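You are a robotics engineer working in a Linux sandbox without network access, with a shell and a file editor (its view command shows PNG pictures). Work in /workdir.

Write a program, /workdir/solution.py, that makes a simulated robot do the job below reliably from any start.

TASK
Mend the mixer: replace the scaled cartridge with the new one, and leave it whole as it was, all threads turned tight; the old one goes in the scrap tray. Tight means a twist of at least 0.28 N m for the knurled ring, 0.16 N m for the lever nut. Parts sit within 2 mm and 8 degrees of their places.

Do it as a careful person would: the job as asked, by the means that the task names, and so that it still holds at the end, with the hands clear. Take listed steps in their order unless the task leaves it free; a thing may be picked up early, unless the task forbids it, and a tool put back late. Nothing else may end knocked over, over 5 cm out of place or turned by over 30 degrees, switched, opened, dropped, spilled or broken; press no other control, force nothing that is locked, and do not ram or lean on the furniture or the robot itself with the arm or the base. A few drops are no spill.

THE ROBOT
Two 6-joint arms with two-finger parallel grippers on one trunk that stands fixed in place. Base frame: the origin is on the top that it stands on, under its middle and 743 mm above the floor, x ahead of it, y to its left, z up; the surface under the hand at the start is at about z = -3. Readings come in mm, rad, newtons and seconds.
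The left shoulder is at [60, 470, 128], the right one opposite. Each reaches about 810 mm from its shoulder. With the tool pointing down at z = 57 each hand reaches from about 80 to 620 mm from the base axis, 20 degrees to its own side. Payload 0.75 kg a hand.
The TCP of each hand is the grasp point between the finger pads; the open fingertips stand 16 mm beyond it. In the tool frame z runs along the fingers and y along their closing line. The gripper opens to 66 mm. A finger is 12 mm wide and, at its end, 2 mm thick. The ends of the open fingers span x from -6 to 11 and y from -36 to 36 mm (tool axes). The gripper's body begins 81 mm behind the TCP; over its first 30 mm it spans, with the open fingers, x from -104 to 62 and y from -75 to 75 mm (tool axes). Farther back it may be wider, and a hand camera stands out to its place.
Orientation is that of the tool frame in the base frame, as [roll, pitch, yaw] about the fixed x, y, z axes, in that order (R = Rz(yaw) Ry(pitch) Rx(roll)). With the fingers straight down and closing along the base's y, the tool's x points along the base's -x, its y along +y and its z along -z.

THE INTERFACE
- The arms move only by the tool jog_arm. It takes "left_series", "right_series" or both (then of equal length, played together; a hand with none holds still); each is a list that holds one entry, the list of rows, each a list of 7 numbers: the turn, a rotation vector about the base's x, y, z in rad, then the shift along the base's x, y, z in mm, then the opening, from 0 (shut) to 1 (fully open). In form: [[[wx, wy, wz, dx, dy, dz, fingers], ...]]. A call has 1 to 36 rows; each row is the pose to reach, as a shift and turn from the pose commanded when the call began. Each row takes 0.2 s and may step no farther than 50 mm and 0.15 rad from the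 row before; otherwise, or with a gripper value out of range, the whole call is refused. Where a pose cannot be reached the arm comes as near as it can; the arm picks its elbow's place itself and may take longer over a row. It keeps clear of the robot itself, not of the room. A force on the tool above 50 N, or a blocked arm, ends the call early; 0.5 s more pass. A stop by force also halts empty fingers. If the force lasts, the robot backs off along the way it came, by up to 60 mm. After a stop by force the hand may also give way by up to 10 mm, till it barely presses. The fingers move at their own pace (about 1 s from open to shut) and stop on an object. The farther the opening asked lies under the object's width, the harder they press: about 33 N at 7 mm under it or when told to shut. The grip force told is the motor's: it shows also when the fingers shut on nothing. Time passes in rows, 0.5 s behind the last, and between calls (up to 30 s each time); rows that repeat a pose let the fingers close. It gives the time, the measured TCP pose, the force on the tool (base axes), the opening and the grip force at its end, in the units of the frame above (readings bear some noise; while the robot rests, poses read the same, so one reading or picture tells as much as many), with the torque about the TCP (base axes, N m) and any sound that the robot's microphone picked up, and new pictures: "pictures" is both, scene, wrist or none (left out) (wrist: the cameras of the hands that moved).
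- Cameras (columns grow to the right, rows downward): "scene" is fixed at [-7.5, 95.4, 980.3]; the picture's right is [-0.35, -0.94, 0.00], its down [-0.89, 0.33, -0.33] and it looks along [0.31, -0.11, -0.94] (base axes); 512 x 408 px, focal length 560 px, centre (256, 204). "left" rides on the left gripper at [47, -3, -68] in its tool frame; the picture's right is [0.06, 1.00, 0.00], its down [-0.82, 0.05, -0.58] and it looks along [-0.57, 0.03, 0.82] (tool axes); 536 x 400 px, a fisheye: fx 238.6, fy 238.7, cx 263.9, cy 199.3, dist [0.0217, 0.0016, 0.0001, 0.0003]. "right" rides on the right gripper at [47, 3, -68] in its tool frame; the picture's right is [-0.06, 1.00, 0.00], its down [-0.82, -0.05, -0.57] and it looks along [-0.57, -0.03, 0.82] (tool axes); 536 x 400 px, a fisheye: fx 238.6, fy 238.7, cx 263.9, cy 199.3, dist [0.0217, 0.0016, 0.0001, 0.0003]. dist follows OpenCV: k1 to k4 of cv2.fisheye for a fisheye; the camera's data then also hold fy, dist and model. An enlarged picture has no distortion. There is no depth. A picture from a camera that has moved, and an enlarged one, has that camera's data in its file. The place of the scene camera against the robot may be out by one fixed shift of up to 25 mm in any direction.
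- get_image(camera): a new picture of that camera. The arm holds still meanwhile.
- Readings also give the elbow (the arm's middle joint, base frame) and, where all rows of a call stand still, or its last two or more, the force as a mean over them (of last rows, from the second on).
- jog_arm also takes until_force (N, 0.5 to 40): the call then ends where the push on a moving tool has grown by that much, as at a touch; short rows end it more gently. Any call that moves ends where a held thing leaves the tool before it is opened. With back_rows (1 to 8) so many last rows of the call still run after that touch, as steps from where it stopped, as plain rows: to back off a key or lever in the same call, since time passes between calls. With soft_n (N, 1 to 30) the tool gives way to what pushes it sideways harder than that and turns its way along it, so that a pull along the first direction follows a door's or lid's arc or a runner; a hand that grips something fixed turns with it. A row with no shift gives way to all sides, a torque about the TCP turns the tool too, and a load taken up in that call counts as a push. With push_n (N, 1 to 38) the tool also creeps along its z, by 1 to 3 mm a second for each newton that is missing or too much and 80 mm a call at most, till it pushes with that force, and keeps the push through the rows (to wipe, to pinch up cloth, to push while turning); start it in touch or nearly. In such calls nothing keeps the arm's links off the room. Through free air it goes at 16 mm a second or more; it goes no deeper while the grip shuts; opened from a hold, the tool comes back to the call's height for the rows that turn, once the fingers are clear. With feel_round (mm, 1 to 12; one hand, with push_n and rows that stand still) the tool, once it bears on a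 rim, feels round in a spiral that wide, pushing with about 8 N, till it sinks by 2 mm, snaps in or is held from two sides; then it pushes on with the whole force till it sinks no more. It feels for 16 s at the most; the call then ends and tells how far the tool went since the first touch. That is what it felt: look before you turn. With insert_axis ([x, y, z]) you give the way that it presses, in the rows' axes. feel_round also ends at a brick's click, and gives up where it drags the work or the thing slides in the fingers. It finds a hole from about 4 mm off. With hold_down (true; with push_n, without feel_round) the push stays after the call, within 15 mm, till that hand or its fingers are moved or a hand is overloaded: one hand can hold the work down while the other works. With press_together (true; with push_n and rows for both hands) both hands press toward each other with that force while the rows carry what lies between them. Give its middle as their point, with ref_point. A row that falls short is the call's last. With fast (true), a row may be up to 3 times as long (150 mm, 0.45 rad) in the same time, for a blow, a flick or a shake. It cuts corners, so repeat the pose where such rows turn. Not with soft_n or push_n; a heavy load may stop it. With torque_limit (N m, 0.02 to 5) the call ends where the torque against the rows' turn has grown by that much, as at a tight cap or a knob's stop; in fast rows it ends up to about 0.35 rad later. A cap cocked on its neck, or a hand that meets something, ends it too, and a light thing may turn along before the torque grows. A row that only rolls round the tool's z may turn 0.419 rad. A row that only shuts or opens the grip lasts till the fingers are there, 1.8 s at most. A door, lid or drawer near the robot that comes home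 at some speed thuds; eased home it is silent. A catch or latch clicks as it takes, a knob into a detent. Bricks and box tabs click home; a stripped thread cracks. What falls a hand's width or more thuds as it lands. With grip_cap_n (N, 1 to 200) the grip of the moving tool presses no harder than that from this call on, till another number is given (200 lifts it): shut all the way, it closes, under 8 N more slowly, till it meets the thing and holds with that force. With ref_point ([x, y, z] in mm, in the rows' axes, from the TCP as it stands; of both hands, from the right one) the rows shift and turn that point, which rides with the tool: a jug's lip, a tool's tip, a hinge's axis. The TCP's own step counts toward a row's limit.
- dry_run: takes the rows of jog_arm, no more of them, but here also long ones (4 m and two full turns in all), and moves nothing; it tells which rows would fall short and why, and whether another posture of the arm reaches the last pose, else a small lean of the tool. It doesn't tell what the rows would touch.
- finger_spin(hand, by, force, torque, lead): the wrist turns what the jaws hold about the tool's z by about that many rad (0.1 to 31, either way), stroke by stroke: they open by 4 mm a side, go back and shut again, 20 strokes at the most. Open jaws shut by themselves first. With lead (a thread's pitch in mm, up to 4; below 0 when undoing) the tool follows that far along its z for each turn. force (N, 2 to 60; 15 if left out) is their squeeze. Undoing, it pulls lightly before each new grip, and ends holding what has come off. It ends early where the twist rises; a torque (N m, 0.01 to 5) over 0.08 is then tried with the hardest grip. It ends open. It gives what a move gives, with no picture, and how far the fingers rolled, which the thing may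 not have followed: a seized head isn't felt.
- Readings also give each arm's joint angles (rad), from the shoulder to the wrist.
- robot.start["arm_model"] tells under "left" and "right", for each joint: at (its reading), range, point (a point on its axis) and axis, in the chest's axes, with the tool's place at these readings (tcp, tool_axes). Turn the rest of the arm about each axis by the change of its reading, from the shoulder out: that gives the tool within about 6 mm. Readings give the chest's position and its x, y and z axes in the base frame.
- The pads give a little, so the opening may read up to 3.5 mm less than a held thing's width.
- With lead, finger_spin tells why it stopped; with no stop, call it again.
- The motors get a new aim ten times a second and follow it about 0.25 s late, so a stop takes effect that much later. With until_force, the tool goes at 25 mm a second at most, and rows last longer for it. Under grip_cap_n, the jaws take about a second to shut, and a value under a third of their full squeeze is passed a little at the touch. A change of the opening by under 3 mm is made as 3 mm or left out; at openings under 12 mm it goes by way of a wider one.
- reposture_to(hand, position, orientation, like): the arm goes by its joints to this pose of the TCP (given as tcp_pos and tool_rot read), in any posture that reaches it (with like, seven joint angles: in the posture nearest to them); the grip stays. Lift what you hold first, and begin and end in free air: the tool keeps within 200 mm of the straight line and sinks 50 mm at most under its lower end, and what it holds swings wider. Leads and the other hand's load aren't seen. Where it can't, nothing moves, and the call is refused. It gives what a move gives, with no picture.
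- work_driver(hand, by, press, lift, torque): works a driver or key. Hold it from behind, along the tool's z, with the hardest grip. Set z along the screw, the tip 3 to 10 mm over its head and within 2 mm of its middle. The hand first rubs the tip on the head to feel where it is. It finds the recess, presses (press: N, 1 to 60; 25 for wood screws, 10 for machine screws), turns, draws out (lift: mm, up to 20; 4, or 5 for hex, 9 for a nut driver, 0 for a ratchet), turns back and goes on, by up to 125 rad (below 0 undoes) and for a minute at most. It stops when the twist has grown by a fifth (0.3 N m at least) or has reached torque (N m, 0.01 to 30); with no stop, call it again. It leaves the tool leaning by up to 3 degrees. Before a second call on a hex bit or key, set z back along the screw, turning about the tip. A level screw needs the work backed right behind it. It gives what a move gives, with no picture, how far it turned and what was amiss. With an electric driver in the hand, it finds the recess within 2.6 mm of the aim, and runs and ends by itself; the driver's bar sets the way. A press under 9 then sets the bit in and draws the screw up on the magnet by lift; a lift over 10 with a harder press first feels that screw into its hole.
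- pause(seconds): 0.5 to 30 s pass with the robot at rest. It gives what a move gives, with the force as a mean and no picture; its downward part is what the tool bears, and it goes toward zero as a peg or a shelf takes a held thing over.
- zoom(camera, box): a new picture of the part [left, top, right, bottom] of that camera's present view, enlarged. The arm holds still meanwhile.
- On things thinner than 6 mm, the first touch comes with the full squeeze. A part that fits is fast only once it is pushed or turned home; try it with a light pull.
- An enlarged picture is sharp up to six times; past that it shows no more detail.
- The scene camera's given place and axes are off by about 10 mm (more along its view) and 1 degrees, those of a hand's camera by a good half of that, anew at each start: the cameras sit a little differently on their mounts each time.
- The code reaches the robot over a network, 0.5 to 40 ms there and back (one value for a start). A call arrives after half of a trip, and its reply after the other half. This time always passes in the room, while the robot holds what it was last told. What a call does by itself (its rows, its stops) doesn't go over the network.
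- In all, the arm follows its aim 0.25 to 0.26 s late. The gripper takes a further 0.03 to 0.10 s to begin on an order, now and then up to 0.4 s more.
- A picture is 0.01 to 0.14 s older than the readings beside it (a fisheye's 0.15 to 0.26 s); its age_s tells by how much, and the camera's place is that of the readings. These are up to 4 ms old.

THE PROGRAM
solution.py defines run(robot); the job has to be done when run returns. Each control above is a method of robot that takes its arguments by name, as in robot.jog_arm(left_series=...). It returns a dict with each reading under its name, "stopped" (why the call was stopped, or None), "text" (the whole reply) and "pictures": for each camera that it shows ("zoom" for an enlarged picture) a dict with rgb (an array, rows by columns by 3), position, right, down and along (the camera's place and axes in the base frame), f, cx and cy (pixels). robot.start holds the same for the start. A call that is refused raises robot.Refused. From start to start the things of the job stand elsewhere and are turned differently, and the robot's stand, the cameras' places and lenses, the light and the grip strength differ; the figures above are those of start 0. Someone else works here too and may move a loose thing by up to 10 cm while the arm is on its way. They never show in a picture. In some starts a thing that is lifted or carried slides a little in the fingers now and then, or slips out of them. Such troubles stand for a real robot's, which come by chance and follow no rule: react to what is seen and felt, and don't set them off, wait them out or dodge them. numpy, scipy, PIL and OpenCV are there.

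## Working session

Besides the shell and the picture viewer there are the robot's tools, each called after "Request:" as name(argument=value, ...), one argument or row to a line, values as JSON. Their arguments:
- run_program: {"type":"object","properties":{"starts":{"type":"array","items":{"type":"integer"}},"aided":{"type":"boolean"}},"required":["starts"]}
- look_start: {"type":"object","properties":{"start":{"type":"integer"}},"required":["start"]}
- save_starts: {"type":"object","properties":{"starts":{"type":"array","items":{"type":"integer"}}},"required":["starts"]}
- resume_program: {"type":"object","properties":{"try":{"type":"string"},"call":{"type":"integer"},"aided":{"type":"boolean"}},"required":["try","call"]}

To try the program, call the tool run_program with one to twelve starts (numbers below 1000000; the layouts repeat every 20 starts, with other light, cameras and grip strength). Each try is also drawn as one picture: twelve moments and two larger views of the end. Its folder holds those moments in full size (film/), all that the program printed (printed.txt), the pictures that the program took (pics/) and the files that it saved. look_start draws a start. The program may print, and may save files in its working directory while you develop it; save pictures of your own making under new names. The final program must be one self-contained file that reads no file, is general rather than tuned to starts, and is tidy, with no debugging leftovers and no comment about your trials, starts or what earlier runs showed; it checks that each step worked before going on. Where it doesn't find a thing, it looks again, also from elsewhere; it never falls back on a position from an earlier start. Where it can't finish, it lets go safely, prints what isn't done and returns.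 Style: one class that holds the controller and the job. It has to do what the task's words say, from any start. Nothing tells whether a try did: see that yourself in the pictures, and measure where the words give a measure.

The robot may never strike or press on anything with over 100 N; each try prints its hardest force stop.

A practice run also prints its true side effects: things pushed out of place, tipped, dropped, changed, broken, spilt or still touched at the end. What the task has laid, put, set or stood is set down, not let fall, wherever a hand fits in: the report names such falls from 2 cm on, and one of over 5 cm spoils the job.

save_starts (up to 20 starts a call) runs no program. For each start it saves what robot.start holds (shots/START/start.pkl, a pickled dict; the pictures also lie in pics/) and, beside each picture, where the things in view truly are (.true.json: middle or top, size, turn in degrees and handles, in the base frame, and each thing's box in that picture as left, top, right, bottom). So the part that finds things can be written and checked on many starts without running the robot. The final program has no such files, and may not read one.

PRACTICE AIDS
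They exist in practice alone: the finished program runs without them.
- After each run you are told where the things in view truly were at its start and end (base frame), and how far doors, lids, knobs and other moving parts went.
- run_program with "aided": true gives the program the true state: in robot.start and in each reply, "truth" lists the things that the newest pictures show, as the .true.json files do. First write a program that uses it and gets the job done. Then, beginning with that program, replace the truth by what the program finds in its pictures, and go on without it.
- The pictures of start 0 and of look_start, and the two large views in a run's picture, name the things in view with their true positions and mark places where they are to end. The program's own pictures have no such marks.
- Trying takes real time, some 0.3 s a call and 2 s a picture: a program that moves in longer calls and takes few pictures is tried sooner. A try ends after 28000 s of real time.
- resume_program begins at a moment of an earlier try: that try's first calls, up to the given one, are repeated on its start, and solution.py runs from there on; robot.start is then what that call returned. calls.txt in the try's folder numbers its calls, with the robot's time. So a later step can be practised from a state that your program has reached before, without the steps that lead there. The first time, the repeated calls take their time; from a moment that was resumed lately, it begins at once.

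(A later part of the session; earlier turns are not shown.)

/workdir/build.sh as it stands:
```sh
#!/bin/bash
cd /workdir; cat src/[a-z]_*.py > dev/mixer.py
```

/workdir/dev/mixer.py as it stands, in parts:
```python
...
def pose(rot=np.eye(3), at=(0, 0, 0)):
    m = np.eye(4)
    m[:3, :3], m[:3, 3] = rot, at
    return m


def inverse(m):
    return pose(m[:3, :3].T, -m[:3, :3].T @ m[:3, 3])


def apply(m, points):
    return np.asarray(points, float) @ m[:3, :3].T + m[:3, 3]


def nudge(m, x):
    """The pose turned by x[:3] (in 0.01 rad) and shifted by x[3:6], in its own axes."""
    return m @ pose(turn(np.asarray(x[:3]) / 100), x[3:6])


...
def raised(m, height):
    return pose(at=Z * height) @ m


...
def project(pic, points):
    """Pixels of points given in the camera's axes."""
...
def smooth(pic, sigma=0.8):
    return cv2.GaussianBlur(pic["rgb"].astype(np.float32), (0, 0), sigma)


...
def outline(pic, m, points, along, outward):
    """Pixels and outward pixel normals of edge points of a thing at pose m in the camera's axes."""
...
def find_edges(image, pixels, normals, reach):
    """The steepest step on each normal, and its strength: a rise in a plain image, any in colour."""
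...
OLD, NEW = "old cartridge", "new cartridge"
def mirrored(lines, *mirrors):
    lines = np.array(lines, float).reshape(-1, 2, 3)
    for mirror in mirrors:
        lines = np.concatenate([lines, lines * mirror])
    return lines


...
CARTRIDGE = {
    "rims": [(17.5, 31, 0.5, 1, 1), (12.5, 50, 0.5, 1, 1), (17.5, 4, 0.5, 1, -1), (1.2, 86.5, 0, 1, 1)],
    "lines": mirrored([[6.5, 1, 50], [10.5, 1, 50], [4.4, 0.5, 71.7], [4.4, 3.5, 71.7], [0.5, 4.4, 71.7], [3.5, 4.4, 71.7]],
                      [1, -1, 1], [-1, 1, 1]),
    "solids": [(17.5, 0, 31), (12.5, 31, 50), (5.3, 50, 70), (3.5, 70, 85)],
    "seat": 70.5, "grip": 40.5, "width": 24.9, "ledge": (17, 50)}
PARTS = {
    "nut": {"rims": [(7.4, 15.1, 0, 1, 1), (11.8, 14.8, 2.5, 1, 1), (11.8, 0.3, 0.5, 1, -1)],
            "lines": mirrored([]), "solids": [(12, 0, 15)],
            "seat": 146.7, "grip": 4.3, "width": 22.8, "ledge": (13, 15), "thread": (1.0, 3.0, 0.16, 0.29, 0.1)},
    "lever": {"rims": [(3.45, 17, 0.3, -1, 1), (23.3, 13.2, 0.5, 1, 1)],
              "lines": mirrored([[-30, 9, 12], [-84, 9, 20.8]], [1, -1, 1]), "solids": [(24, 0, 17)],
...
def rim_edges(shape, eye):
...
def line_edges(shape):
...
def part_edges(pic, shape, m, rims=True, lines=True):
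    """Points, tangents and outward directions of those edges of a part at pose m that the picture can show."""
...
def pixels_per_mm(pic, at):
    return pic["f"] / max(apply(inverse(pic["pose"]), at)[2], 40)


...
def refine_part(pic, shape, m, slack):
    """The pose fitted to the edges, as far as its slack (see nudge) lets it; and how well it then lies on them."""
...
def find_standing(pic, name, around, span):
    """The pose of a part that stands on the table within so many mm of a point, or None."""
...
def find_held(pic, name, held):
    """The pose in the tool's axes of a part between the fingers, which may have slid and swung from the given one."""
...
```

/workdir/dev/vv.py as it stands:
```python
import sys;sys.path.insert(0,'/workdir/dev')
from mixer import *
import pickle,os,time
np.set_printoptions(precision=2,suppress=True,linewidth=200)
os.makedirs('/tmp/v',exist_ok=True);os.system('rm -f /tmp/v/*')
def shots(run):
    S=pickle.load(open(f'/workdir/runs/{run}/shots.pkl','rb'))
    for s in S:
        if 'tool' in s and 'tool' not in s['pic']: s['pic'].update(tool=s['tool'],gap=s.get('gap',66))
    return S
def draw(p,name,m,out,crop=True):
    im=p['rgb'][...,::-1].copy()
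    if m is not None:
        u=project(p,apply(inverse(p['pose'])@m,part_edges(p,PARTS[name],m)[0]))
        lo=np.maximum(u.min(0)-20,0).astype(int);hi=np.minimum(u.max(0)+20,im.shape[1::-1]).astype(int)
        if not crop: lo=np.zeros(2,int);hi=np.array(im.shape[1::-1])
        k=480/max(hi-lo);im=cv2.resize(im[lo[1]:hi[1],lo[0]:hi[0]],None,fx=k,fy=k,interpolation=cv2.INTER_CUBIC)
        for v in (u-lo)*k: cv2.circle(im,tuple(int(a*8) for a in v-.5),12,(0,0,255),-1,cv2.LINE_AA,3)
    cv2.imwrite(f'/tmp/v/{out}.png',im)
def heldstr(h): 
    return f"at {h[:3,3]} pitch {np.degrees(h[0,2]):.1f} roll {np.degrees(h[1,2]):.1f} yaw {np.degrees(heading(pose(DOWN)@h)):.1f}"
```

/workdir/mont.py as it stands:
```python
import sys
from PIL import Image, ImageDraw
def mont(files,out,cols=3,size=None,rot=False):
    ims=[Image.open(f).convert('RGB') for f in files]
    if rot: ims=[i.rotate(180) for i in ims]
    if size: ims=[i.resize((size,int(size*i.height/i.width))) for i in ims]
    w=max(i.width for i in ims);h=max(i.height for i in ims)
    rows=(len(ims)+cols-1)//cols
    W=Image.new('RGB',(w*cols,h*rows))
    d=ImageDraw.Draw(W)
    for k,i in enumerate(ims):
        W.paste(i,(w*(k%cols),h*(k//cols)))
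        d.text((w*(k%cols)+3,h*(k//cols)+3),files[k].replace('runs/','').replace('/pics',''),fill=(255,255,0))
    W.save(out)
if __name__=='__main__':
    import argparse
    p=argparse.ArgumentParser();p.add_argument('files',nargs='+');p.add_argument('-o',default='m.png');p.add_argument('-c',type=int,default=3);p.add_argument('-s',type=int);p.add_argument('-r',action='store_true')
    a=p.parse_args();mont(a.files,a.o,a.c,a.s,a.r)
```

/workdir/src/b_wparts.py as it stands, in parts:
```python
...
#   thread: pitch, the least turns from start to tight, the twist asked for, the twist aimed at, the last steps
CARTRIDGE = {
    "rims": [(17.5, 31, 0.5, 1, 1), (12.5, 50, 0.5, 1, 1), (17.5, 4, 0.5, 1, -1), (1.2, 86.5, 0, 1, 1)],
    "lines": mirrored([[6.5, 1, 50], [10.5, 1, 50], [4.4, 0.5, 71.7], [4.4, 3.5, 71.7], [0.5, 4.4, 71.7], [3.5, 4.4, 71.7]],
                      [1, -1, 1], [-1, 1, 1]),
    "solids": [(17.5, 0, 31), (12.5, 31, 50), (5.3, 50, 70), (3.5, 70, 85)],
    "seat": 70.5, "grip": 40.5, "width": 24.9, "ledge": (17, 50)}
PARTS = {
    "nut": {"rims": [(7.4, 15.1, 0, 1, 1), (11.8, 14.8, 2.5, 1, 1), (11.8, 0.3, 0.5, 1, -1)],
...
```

View /workdir/m.png

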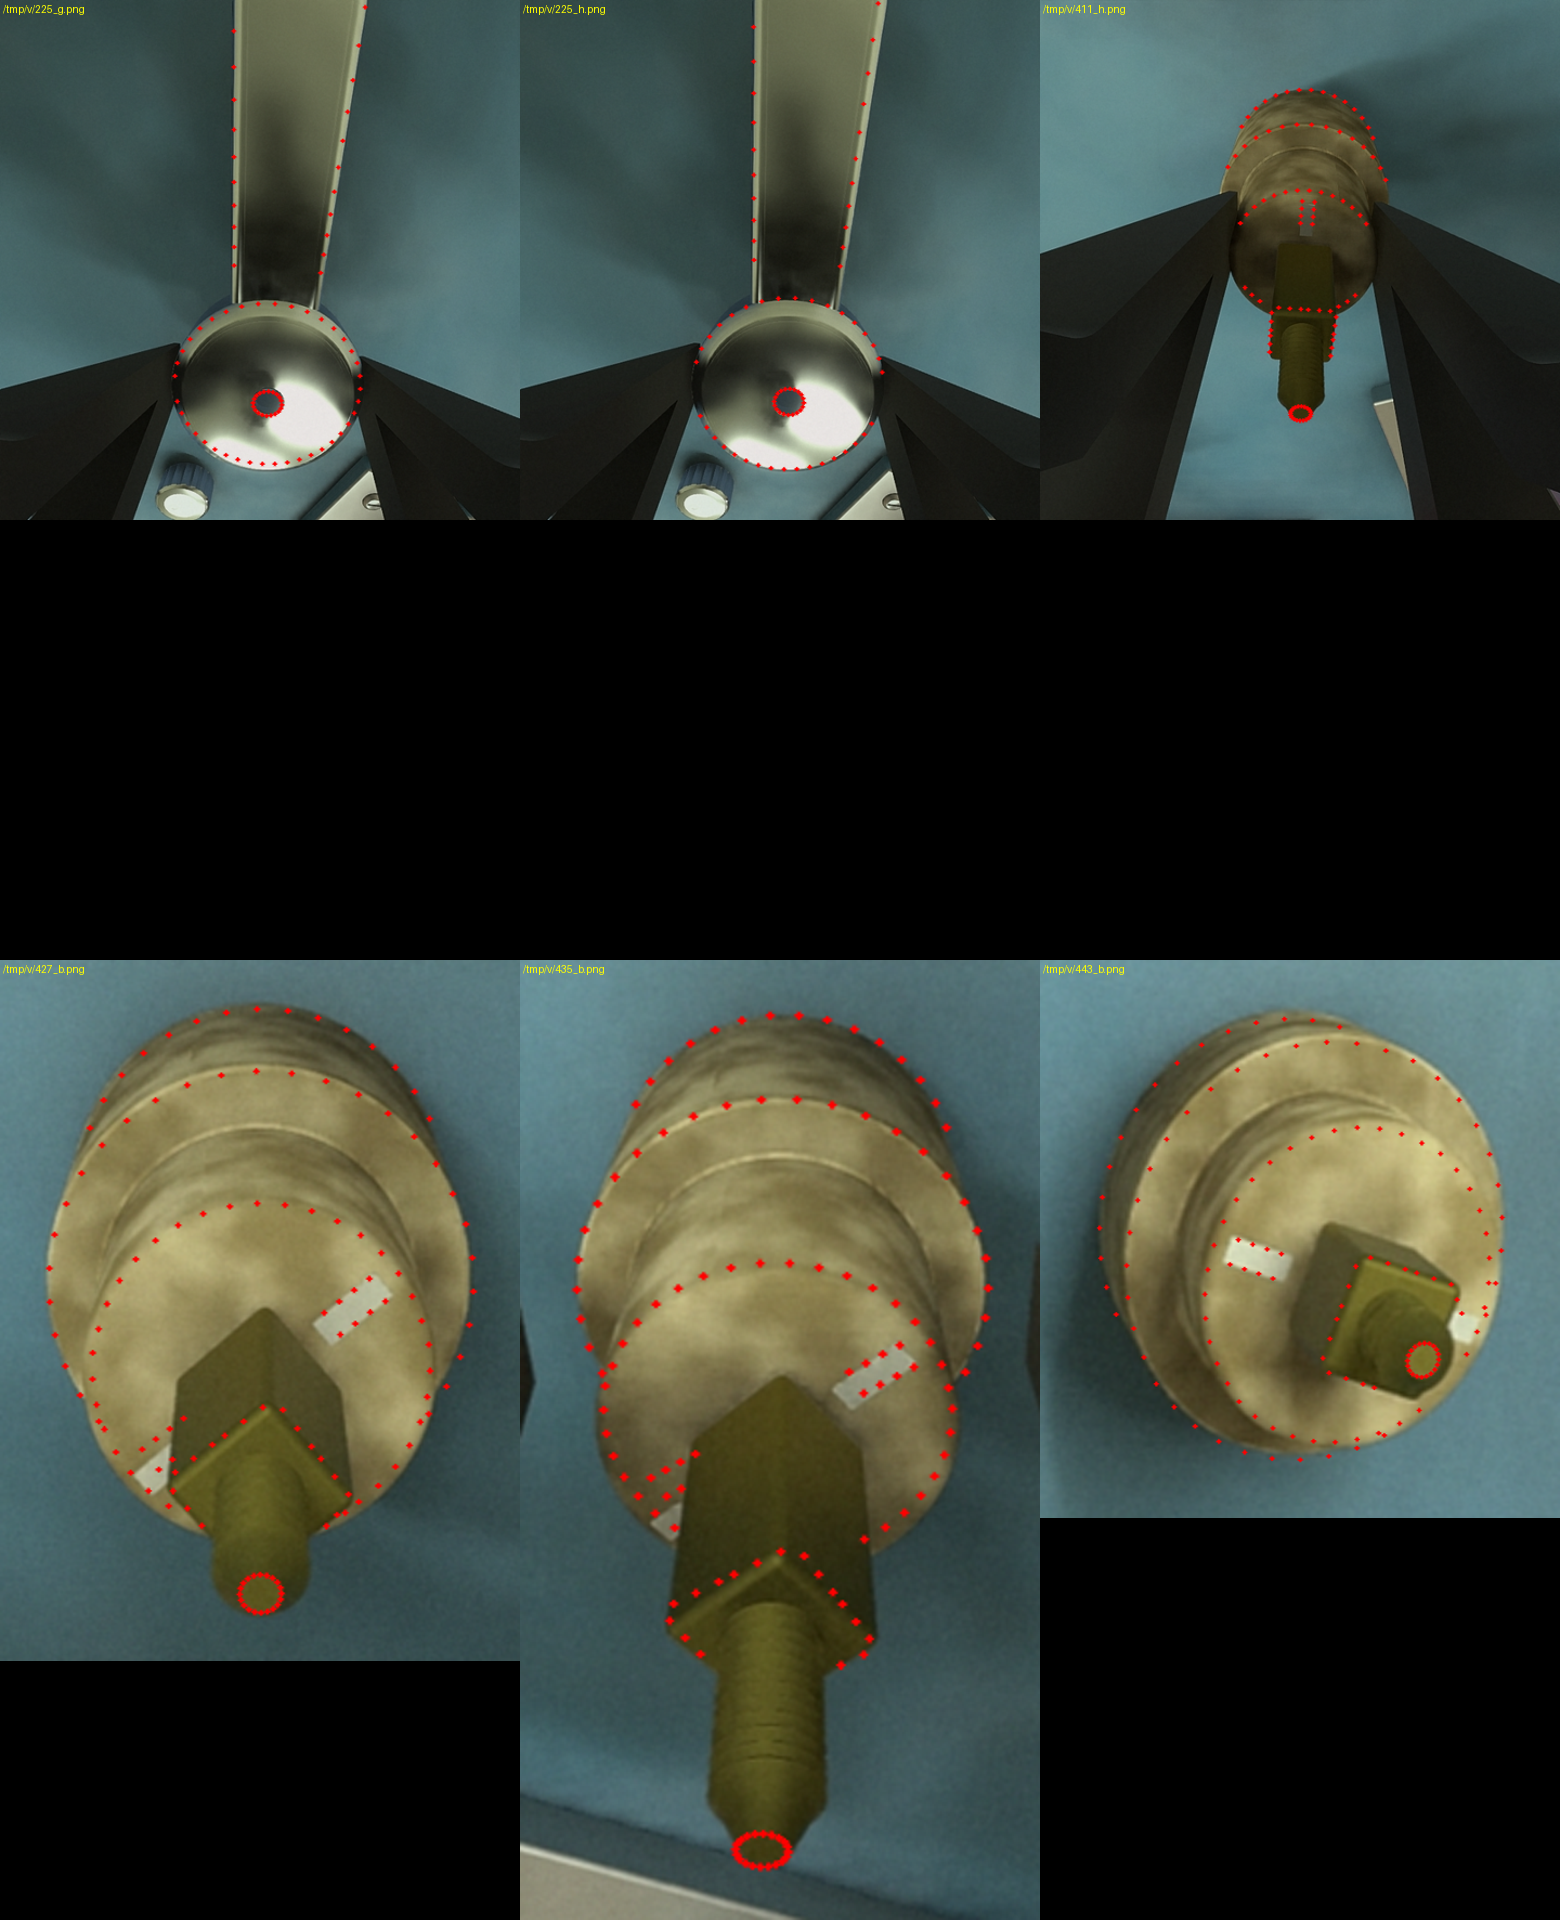

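```bash
cd /workdir && cat > /tmp/a.py <<'E'
import sys;sys.path.insert(0,'/workdir/dev')
from vv import *
import mixer
mixer.SURE=0.3
P=pickle.load(open('runs/031_start0/pics.pkl','rb'))
for p in P:
    pic=p['pic']
    if p['n'] in(51,):
        m=find_standing(pic,NEW,np.r_[211,-131,-2.3],15)
        draw(pic,OLD,m,f"{p['n']}_b")
for r in (0,8,10,11,15,19):
    S=shots(f'026_start{r}');print(r,[(s['tag'],[k for k in s if k not in('pic','tag')]) for s in S][-4:])
S=shots('027_start5');print([s['tag'] for s in S],S[-1].keys())
E
python3 /tmp/a.py && python3 mont.py /tmp/v/*.png -c 3 -s 520
```

```text
0 [('wideright', []), ('new', ['truth', 'mixer']), ('new', ['truth', 'mixer']), ('new', ['truth', 'mixer'])]
8 [('new', ['truth', 'mixer']), ('new', ['truth', 'mixer']), ('wideright', []), ('wideright', [])]
10 [('wideleft', []), ('wideleft', []), ('wideright', []), ('wideright', [])]
11 [('new', ['truth', 'mixer']), ('new', ['truth', 'mixer']), ('wideright', []), ('wideright', [])]
15 [('new', ['truth', 'mixer']), ('new', ['truth', 'mixer']), ('wideright', []), ('wideright', [])]
19 [('new', ['truth', 'mixer']), ('new', ['truth', 'mixer']), ('wideright', []), ('wideright', [])]
['nut', 'nut', 'nut', 'nut', 'nut', 'nut', 'nut', 'nut', 'nut', 'nut', 'nut', 'nutS', 'lever', 'lever', 'lever', 'lever', 'lever', 'lever', 'lever', 'lever', 'lever', 'lever', 'lever', 'leverS', 'dome', 'dome', 'dome', 'dome', 'dome', 'dome', 'dome', 'dome', 'dome', 'dome', 'dome', 'domeS', 'ring', 'ring', 'ring', 'ring', 'ring', 'ring', 'ring', 'ring', 'ring', 'ring', 'ring', 'ringS', 'hand', 'hand', 'hand', 'hand', 'mixerS'] dict_keys(['tag', 'pic', 'mixer'])
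```

View /workdir/m.png

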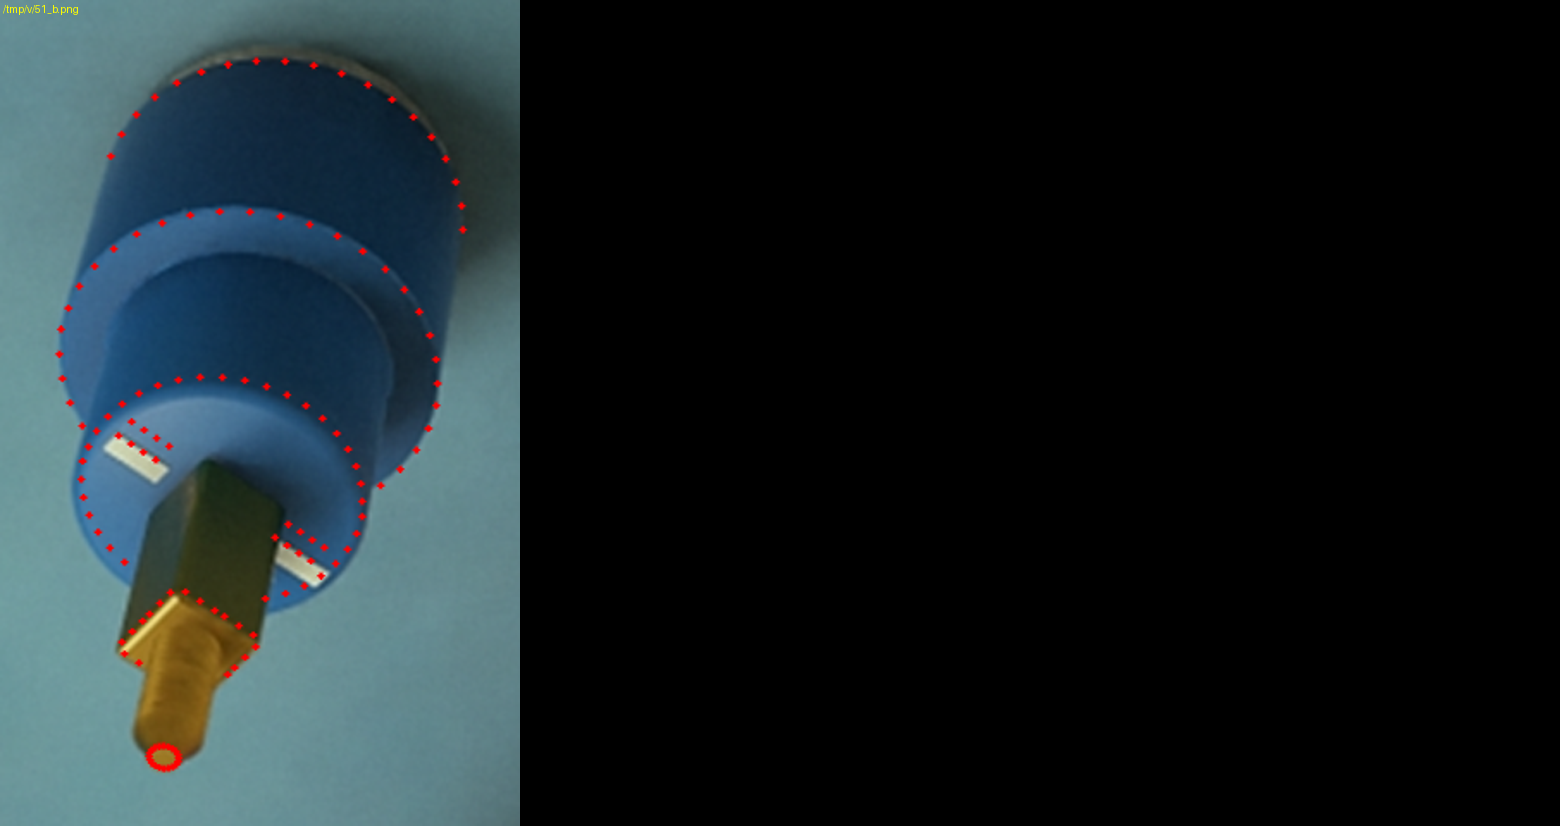

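```bash
cd /workdir && cat > dev/refit.py <<'E'
from vv import *
import mixer
mixer.SURE=0.3
def bundle(views,make,p0,name,zs=1.0):
    p=np.array(p0,float);X_=np.zeros((len(views),6))
    for reach in (1.2,0.8,0.6,0.5):
        obs=[]
        for (pic,m),x in zip(views,X_):
            mm=nudge(m,x);sh=make(p);eye=apply(inverse(mm),pic['pose'][:3,3])
            def alle(sh): return np.concatenate([rim_edges(sh,eye),line_edges(sh)],1)
            e0=alle(sh);vis=part_edges(pic,sh,mm)[0]
            keep=np.array([(abs(vis-q).sum(1)<1e-9).any() for q in e0[0]])
            J=[]
            for i in range(len(p)):
                q=p.copy();q[i]+=1e-5;e1=alle(make(q));J.append((e1[0]-e0[0])[keep]/1e-5)
            e=e0[:,keep];sc=pixels_per_mm(pic,apply(mm,Z*sh['grip']))
            px,n=outline(pic,inverse(pic['pose'])@mm,*e);f,st=find_edges(np.sqrt(smooth(pic)+5),px,n,max(reach*sc,1.5))
            obs.append((e[0],np.array(J),f,n*(np.minimum(st/np.median(st),1)/sc)[:,None]))
        def res(v):
            dp=v[:len(p)];XX=v[len(p):].reshape(-1,6);r=[(p+dp-p0)*.1]
            for (pic,m),x,(e,J,f,n) in zip(views,XX,obs):
                r+=[((project(pic,apply(inverse(pic['pose'])@nudge(m,x),e+np.tensordot(dp,J,1)))-f)*n).sum(1),x*[.5,.5,.001,.001,.001,.15/zs]]
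            return np.concatenate(r)
        o=least_squares(res,np.r_[p*0,X_.ravel()],loss='cauchy',f_scale=reach/4,max_nfev=15)
        p=p+o.x[:len(p)];X_=o.x[len(p):].reshape(-1,6);print(p,np.median(abs(o.fun)))
    print('dz',X_[:,5]);PARTS[name]=make(p)
    for i,((pic,m),x) in enumerate(zip(views,X_)): draw(pic,name,nudge(m,x),f'{i:02d}')
    print('scores',np.array([refine_part(pic,PARTS[name],m,on_table)[1] for pic,m in views]))
    return p
E
cat > /tmp/a.py <<'E'
import sys;sys.path.insert(0,'/workdir/dev')
from refit import *
def make(p):
    r1,h1,h0,r2,h2,ro,w,a,hs,hm=p
    return dict(CARTRIDGE,rims=[(r1,h1,.5,1,1),(r2,h2,ro,1,1),(r1,h0,.5,1,-1),(r2,h1,0,1,-1)],lines=mirrored([[6.5,w,hm],[10.5,w,hm],[a,.5,hs],[a,3.5,hs],[.5,a,hs],[3.5,a,hs]],[1,-1,1],[-1,1,1]),
      solids=[(17.5,0,31),(12.4,31,51),(5.3,51,70),(3.5,70,85)])
p0=[17.5,31,4,12.5,52.5,1.5,1,4.4,71.7,52.7]
PARTS[OLD]=PARTS[NEW]=make(p0)
V=[]
for p in pickle.load(open('runs/031_start0/pics.pkl','rb')):
    pic=p['pic']
    if p['n'] in(51,): V.append((pic,find_standing(pic,NEW,np.r_[211,-131,-2.3],15)))
    if p['n'] in(427,435,443,453): V.append((pic,find_standing(pic,OLD,np.r_[120.8,1,-2.3],15)))
for r in (0,8,11,15,19):
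    for s in shots(f'026_start{r}'):
        if s['tag']=='new':
            pic=s['pic'];t=s['truth']['new cartridge']
            if 'tool' not in pic: pic.update(tool=pic['pose']@pose(at=[0,0,-60]),gap=400)
            m=find_standing(pic,NEW,np.r_[t['centre'][:2],s['mixer'][2,3]-1],30)
            if m is not None: V.append((pic,m))
print(len(V));bundle(V,make,p0,NEW)
E
python3 /tmp/a.py && python3 mont.py /tmp/v/0*.png -c 5 -s 330
```

```text
20
[17.46 30.29  4.03 12.64 49.79 -3.11  1.16  4.31 72.6  53.3 ] 0.1201352222758115
[17.46 30.34  3.79 12.81 51.29 -0.42  1.15  4.31 72.56 53.22] 0.11667609831735176
[17.43 30.4   3.63 12.93 52.63  1.85  1.15  4.31 72.56 53.21] 0.11353151348880197
[17.49 29.91  3.36 13.05 53.86  3.97  1.15  4.31 72.1  52.75] 0.09729881003360277
dz [ 0.52  0.22 -0.18  1.81 -0.18  4.26  3.94  2.83 -0.27 -0.25  0.82 -0.38 -1.85 -0.24 -0.13 -0.34  0.61 -1.97 -0.33  1.41]
scores [0.91 0.84 0.78 0.84 0.78 0.86 0.81 0.9  0.79 0.75 0.9  0.86 0.76 0.93 0.84 0.71 0.92 0.79 0.72 0.87]
```

View /workdir/m.png

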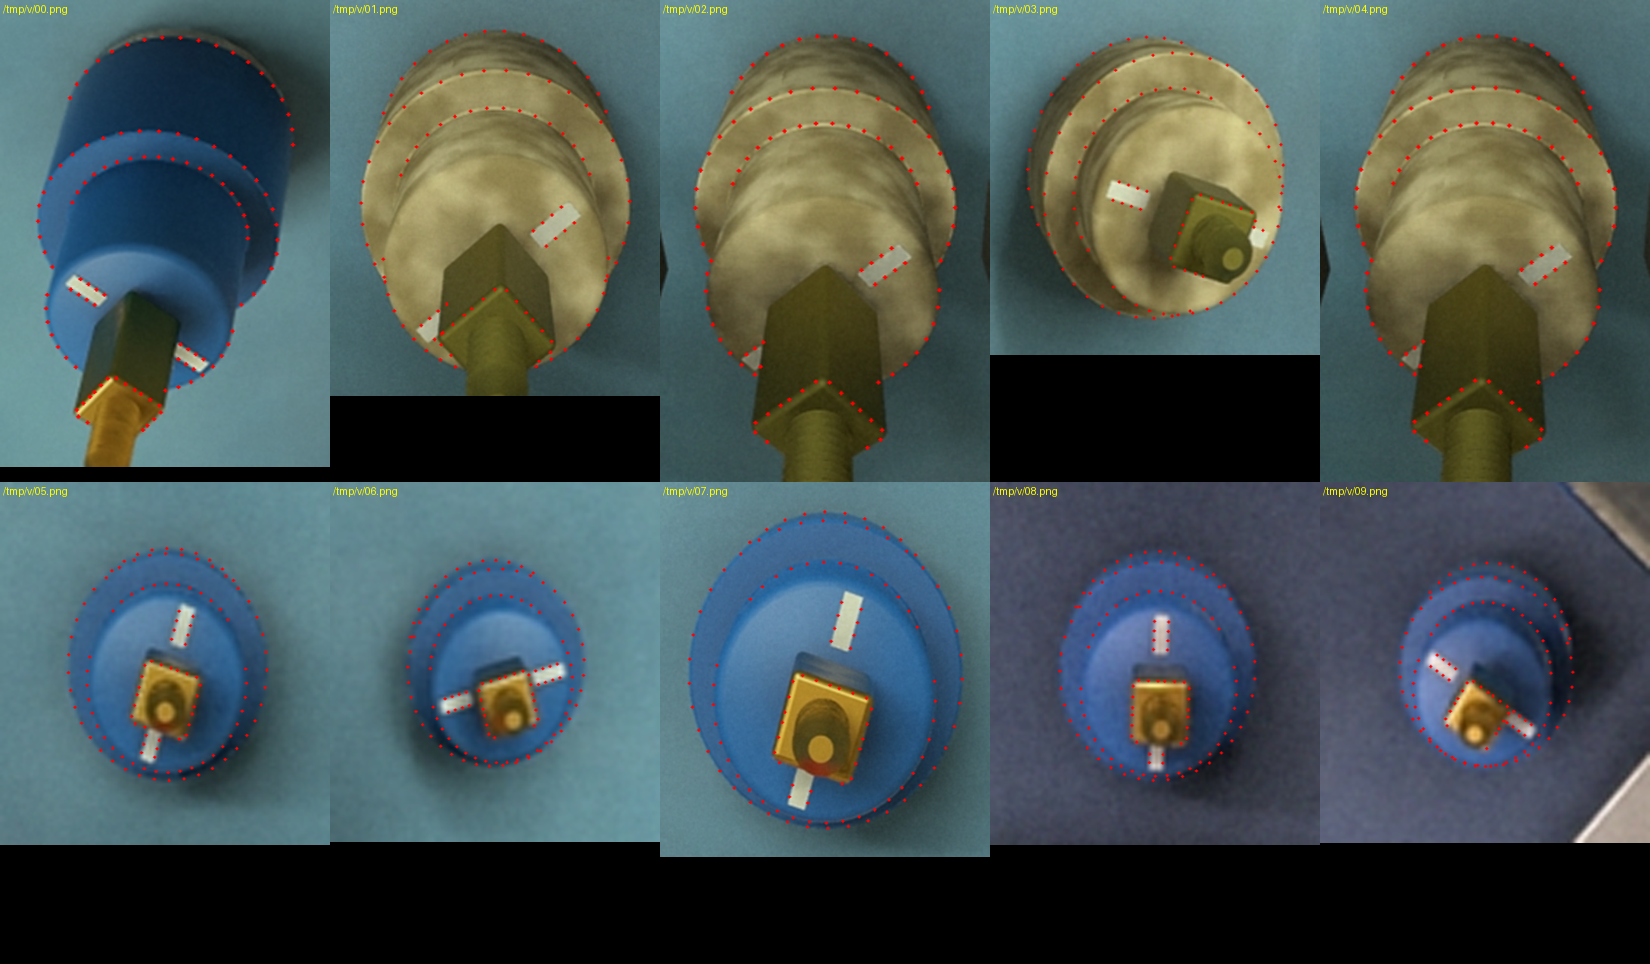

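```bash
cd /workdir && python3 - <<'E'
p='src/b_wparts.py';s=open(p).read()
a=s.index('CARTRIDGE = {');b=s.index('PARTS = {')
s=s[:a]+'''CARTRIDGE = {
    "rims": [(17.5, 30, 0.5, 1, 1), (13, 52.8, 1.5, 1, 1), (17.5, 3.4, 0.5, 1, -1), (13, 30, 0, 1, -1)],
    "lines": mirrored([[6.5, 1.15, 52.8], [10.5, 1.15, 52.8], [4.3, 0.5, 72.1], [4.3, 3.5, 72.1],
                       [0.5, 4.3, 72.1], [3.5, 4.3, 72.1]], [1, -1, 1], [-1, 1, 1]),
    "solids": [(17.5, 0, 30), (12.8, 30, 52), (5.3, 52, 70), (3.5, 70, 85)],
    "seat": 70.5, "grip": 40.5, "width": 24.9, "ledge": (17, 52.7)}
'''+s[b:]
open(p,'w').write(s)
E
./build.sh; grep -n "lever" runs/027_start5/log.txt | head -5; cat > /tmp/a.py <<'E'
import sys;sys.path.insert(0,'/workdir/dev')
from refit import *
L=PARTS['lever']
def make(p):
    r0,h0,r1,h1,w,ha,hb=p
    return dict(L,rims=[(r0,h0,.3,-1,1),(r1,h1,.5,1,1)],lines=mirrored([[-30,w,ha],[-84,w,hb]],[1,-1,1]))
p0=[3.45,17,23.3,13.2,9,12,20.8]
V=[]
S=[s for s in shots('027_start5') if s['tag']=='lever']
c=S[-1]['pic']['tool'][:3,3]*[1,1,0]+Z*(S[0]['mixer'][2,3]-1.5)
for s in S:
    m=find_standing(s['pic'],'lever',c,45)
    if m is not None: V.append((s['pic'],m))
print(len(V));bundle(V,make,p0,'lever',.3)
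E
python3 /tmp/a.py && python3 mont.py /tmp/v/0[013578].png -c 3 -s 520
```

```text
11
[ 3.33 17.24 23.17 13.62  9.27 12.82 12.6 ] 0.1317957402665294
[ 3.32 17.13 23.16 13.64  9.42 12.1  10.84] 0.10884434064355573
[ 3.31 17.28 23.12 13.88  9.34 12.66 11.71] 0.09356303384358455
[ 3.31 17.25 23.11 13.87  9.34 12.54 11.47] 0.08746964636920404
dz [-0.   -0.05  4.95 -0.01  1.32  1.48  0.05  0.44  1.17 -0.09 -0.29]
scores [0.88 0.88 0.82 0.91 0.87 0.94 0.91 0.89 0.93 0.9  0.87]
```

View /workdir/m.png

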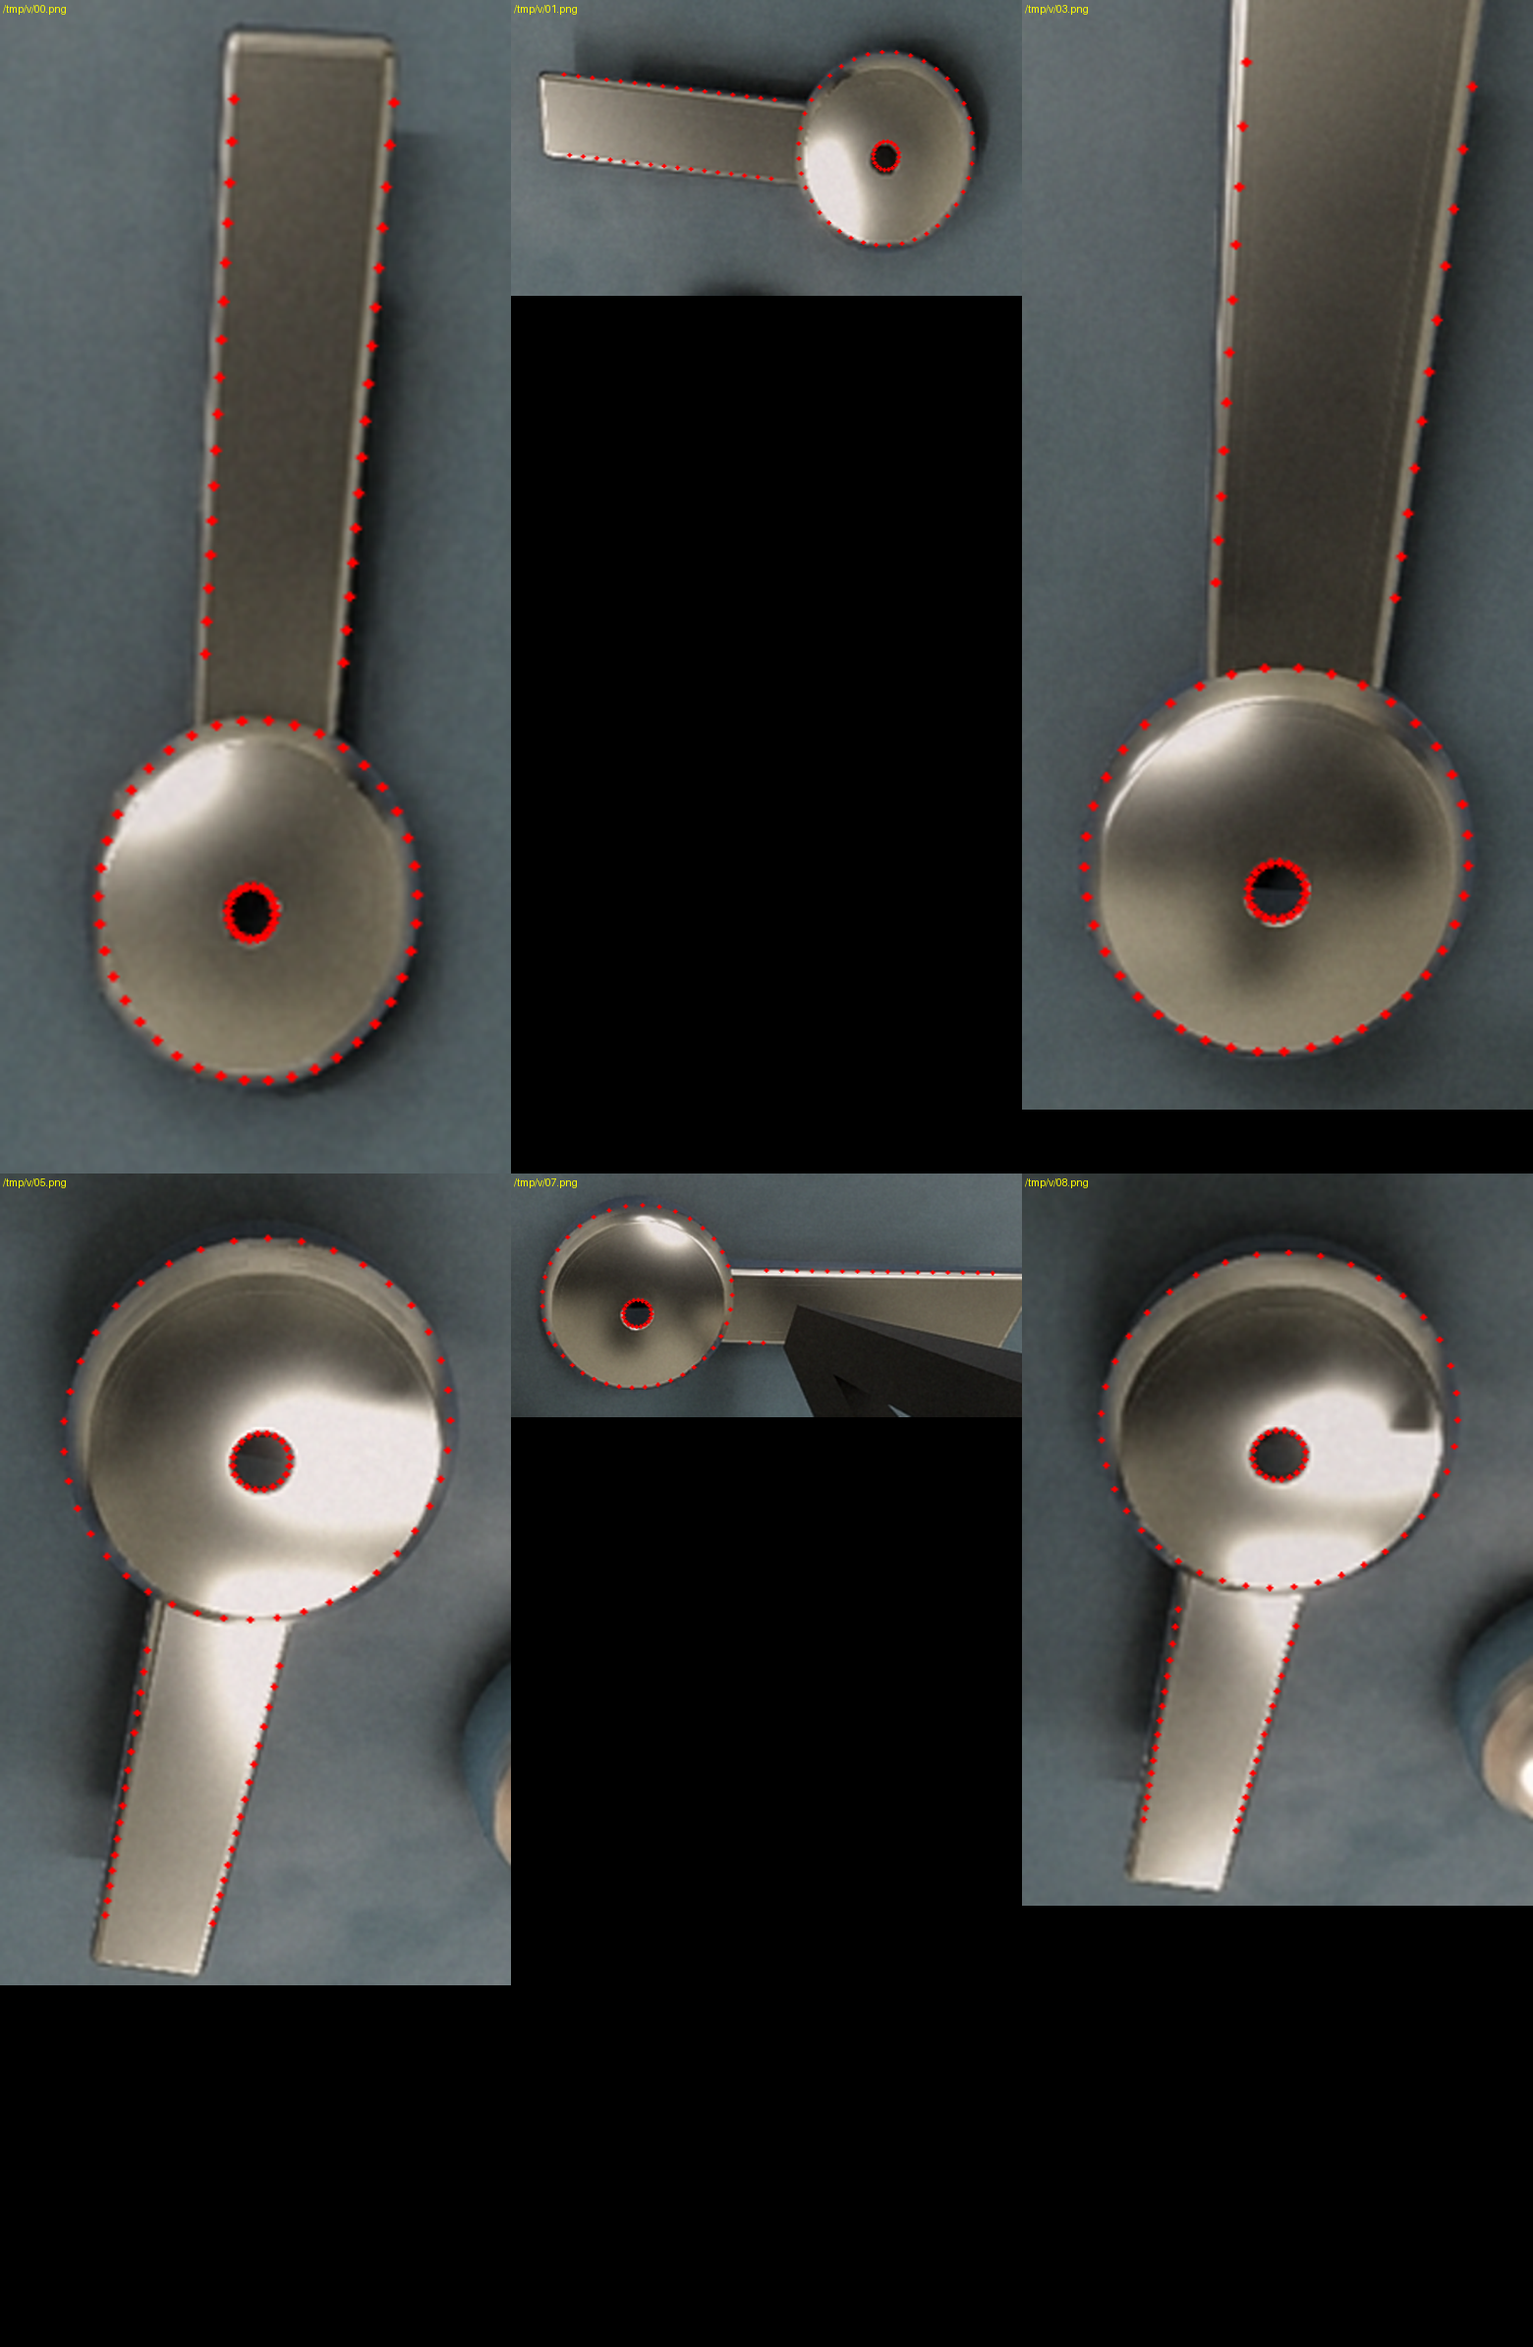

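```bash
cd /workdir && cat > /tmp/b.py <<'E'
import sys;sys.path.insert(0,'/workdir/dev')
from vv import *
P=pickle.load(open('runs/031_start0/pics.pkl','rb'))
R=[p for p in P if p['hand']=='right' and 60<p['n']<85 and p['pic'].get('model')!='fisheye']
p=min(R,key=lambda p:p['pic']['pose'][1,3]);pic=p['pic'];m=raised(P[-1]['mixer'],129.7)
print(apply(inverse(m),pic['pose'][:3,3]))
draw(pic,'lever',m,'a')
PARTS['lever']['lines']=mirrored([[-30,9.3,12.5],[-84,9.3,11.5]],[1,-1,1]);draw(pic,'lever',m,'b')
print(P[-1]['truth']['mixer lever'])
E
python3 /tmp/b.py && python3 mont.py /tmp/v/*.png -c 2 -s 600
```

```text
[ -84.31 -226.57  166.42]
{'name': 'mixer lever', 'centre': [402.0, 209.0, 8.0], 'size': [48.0, 113.0, 22.0], 'yaw': 113.0, 'tilt': 0, 'foot_top_z': [-3.0, 19.0]}
```

View /workdir/m.png

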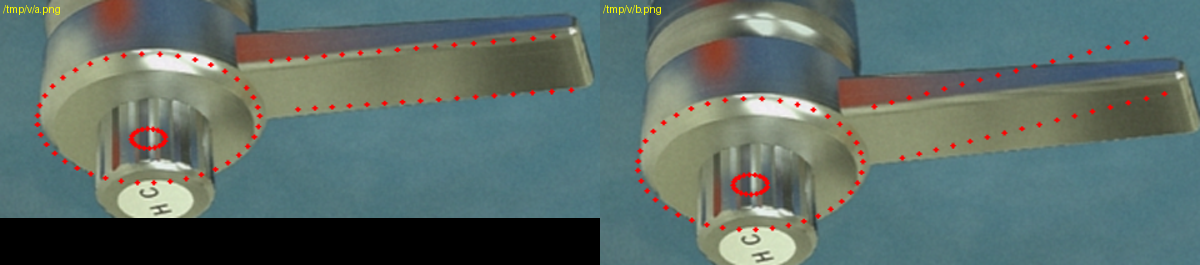

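```bash
cd /workdir && cat > /tmp/a.py <<'E'
import sys;sys.path.insert(0,'/workdir/dev')
from refit import *
L=PARTS['lever']
def make(p):
    r0,h0,r1,h1,wa,wb=p
    return dict(L,rims=[(r0,h0,.3,-1,1),(r1,h1,.5,1,1)],lines=mirrored([[-30,wa,12.3],[-84,wb,20.8]],[1,-1,1]))
p0=[3.3,17,23.3,13.6,9.4,8.8]
V=[]
S=[s for s in shots('027_start5') if s['tag']=='lever']
c=S[-1]['pic']['tool'][:3,3]*[1,1,0]+Z*(S[0]['mixer'][2,3]-1.5)
for s in S:
    m=find_standing(s['pic'],'lever',c,45)
    if m is not None: V.append((s['pic'],m))
P=pickle.load(open('runs/031_start0/pics.pkl','rb'))
pic=[p for p in P if p['n']==225][0]['pic'];V.append((pic,pic['tool']@pic['held'][1]))
print(len(V));bundle(V,make,p0,'lever',.3)
m,s=find_held(pic,'lever',pic['held'][1]);print(heldstr(m),s)
E
python3 /tmp/a.py
```

```text
12
[ 3.43 13.4  24.01  9.47  9.33  8.84] 0.13686882873110756
[ 3.42 13.43 24.09  9.36  9.42  9.04] 0.11086773810504254
[ 3.43 13.33 24.14  9.19  9.45  9.08] 0.1069873040681433
[ 3.42 13.35 24.15  9.21  9.47  9.21] 0.09973442454357372
dz [-7.06 -0.05  2.65 -1.77  0.08  0.18 -0.07  0.06  1.13 -1.2  -0.8   2.98]
scores [0.87 0.93 0.83 0.87 0.87 0.9  0.89 0.88 0.89 0.88 0.82 0.64]
at [-1.5   0.13 16.02] pitch 4.5 roll 0.6 yaw 0.1 0.8401700654232049
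```

```bash
cd /workdir && python3 - <<'E'
s=open('/tmp/a.py').read()
a=s.index('def make');b=s.index('V=[]')
s=s[:a]+'''def make(p):
    r0,h1,h2,wa,wb,e=p
    return dict(L,rims=[(r0,17,.3,-1,1),(23.9,h1,4,1,1),(23.9,h2,.5,1,-1)],lines=mirrored([[-30,wa,12.3],[-84,wb,20.8],[e,1,21.4],[e,7,21.4]],[1,-1,1]))
p0=[3.35,16,11,9.4,8.8,-88]
PARTS['lever']=make(p0)
'''+s[b:]
open('/tmp/a.py','w').write(s)
E
python3 /tmp/a.py;python3 mont.py /tmp/v/0[1358].png /tmp/v/1[01].png -c 6 -s 300
```

```text
12
[  3.39  15.22  13.81   9.47   9.05 -88.61] 0.12031632512807484
[  3.41  15.04  14.56   9.56   9.12 -89.02] 0.10827532136602136
[  3.41  14.98  14.5    9.58   9.15 -89.14] 0.09852110938682805
[  3.41  15.02  14.44   9.59   9.18 -89.3 ] 0.09745939617022745
dz [-4.97 -5.51  0.21 -3.24 -1.69 -1.51 -3.19 -4.06 -1.21 -3.19 -2.72  1.13]
scores [0.82 0.89 0.82 0.83 0.76 0.81 0.73 0.78 0.83 0.84 0.83 0.63]
at [-2.16 -0.02 19.73] pitch 6.5 roll 1.6 yaw 0.5 0.8212746708631865
```

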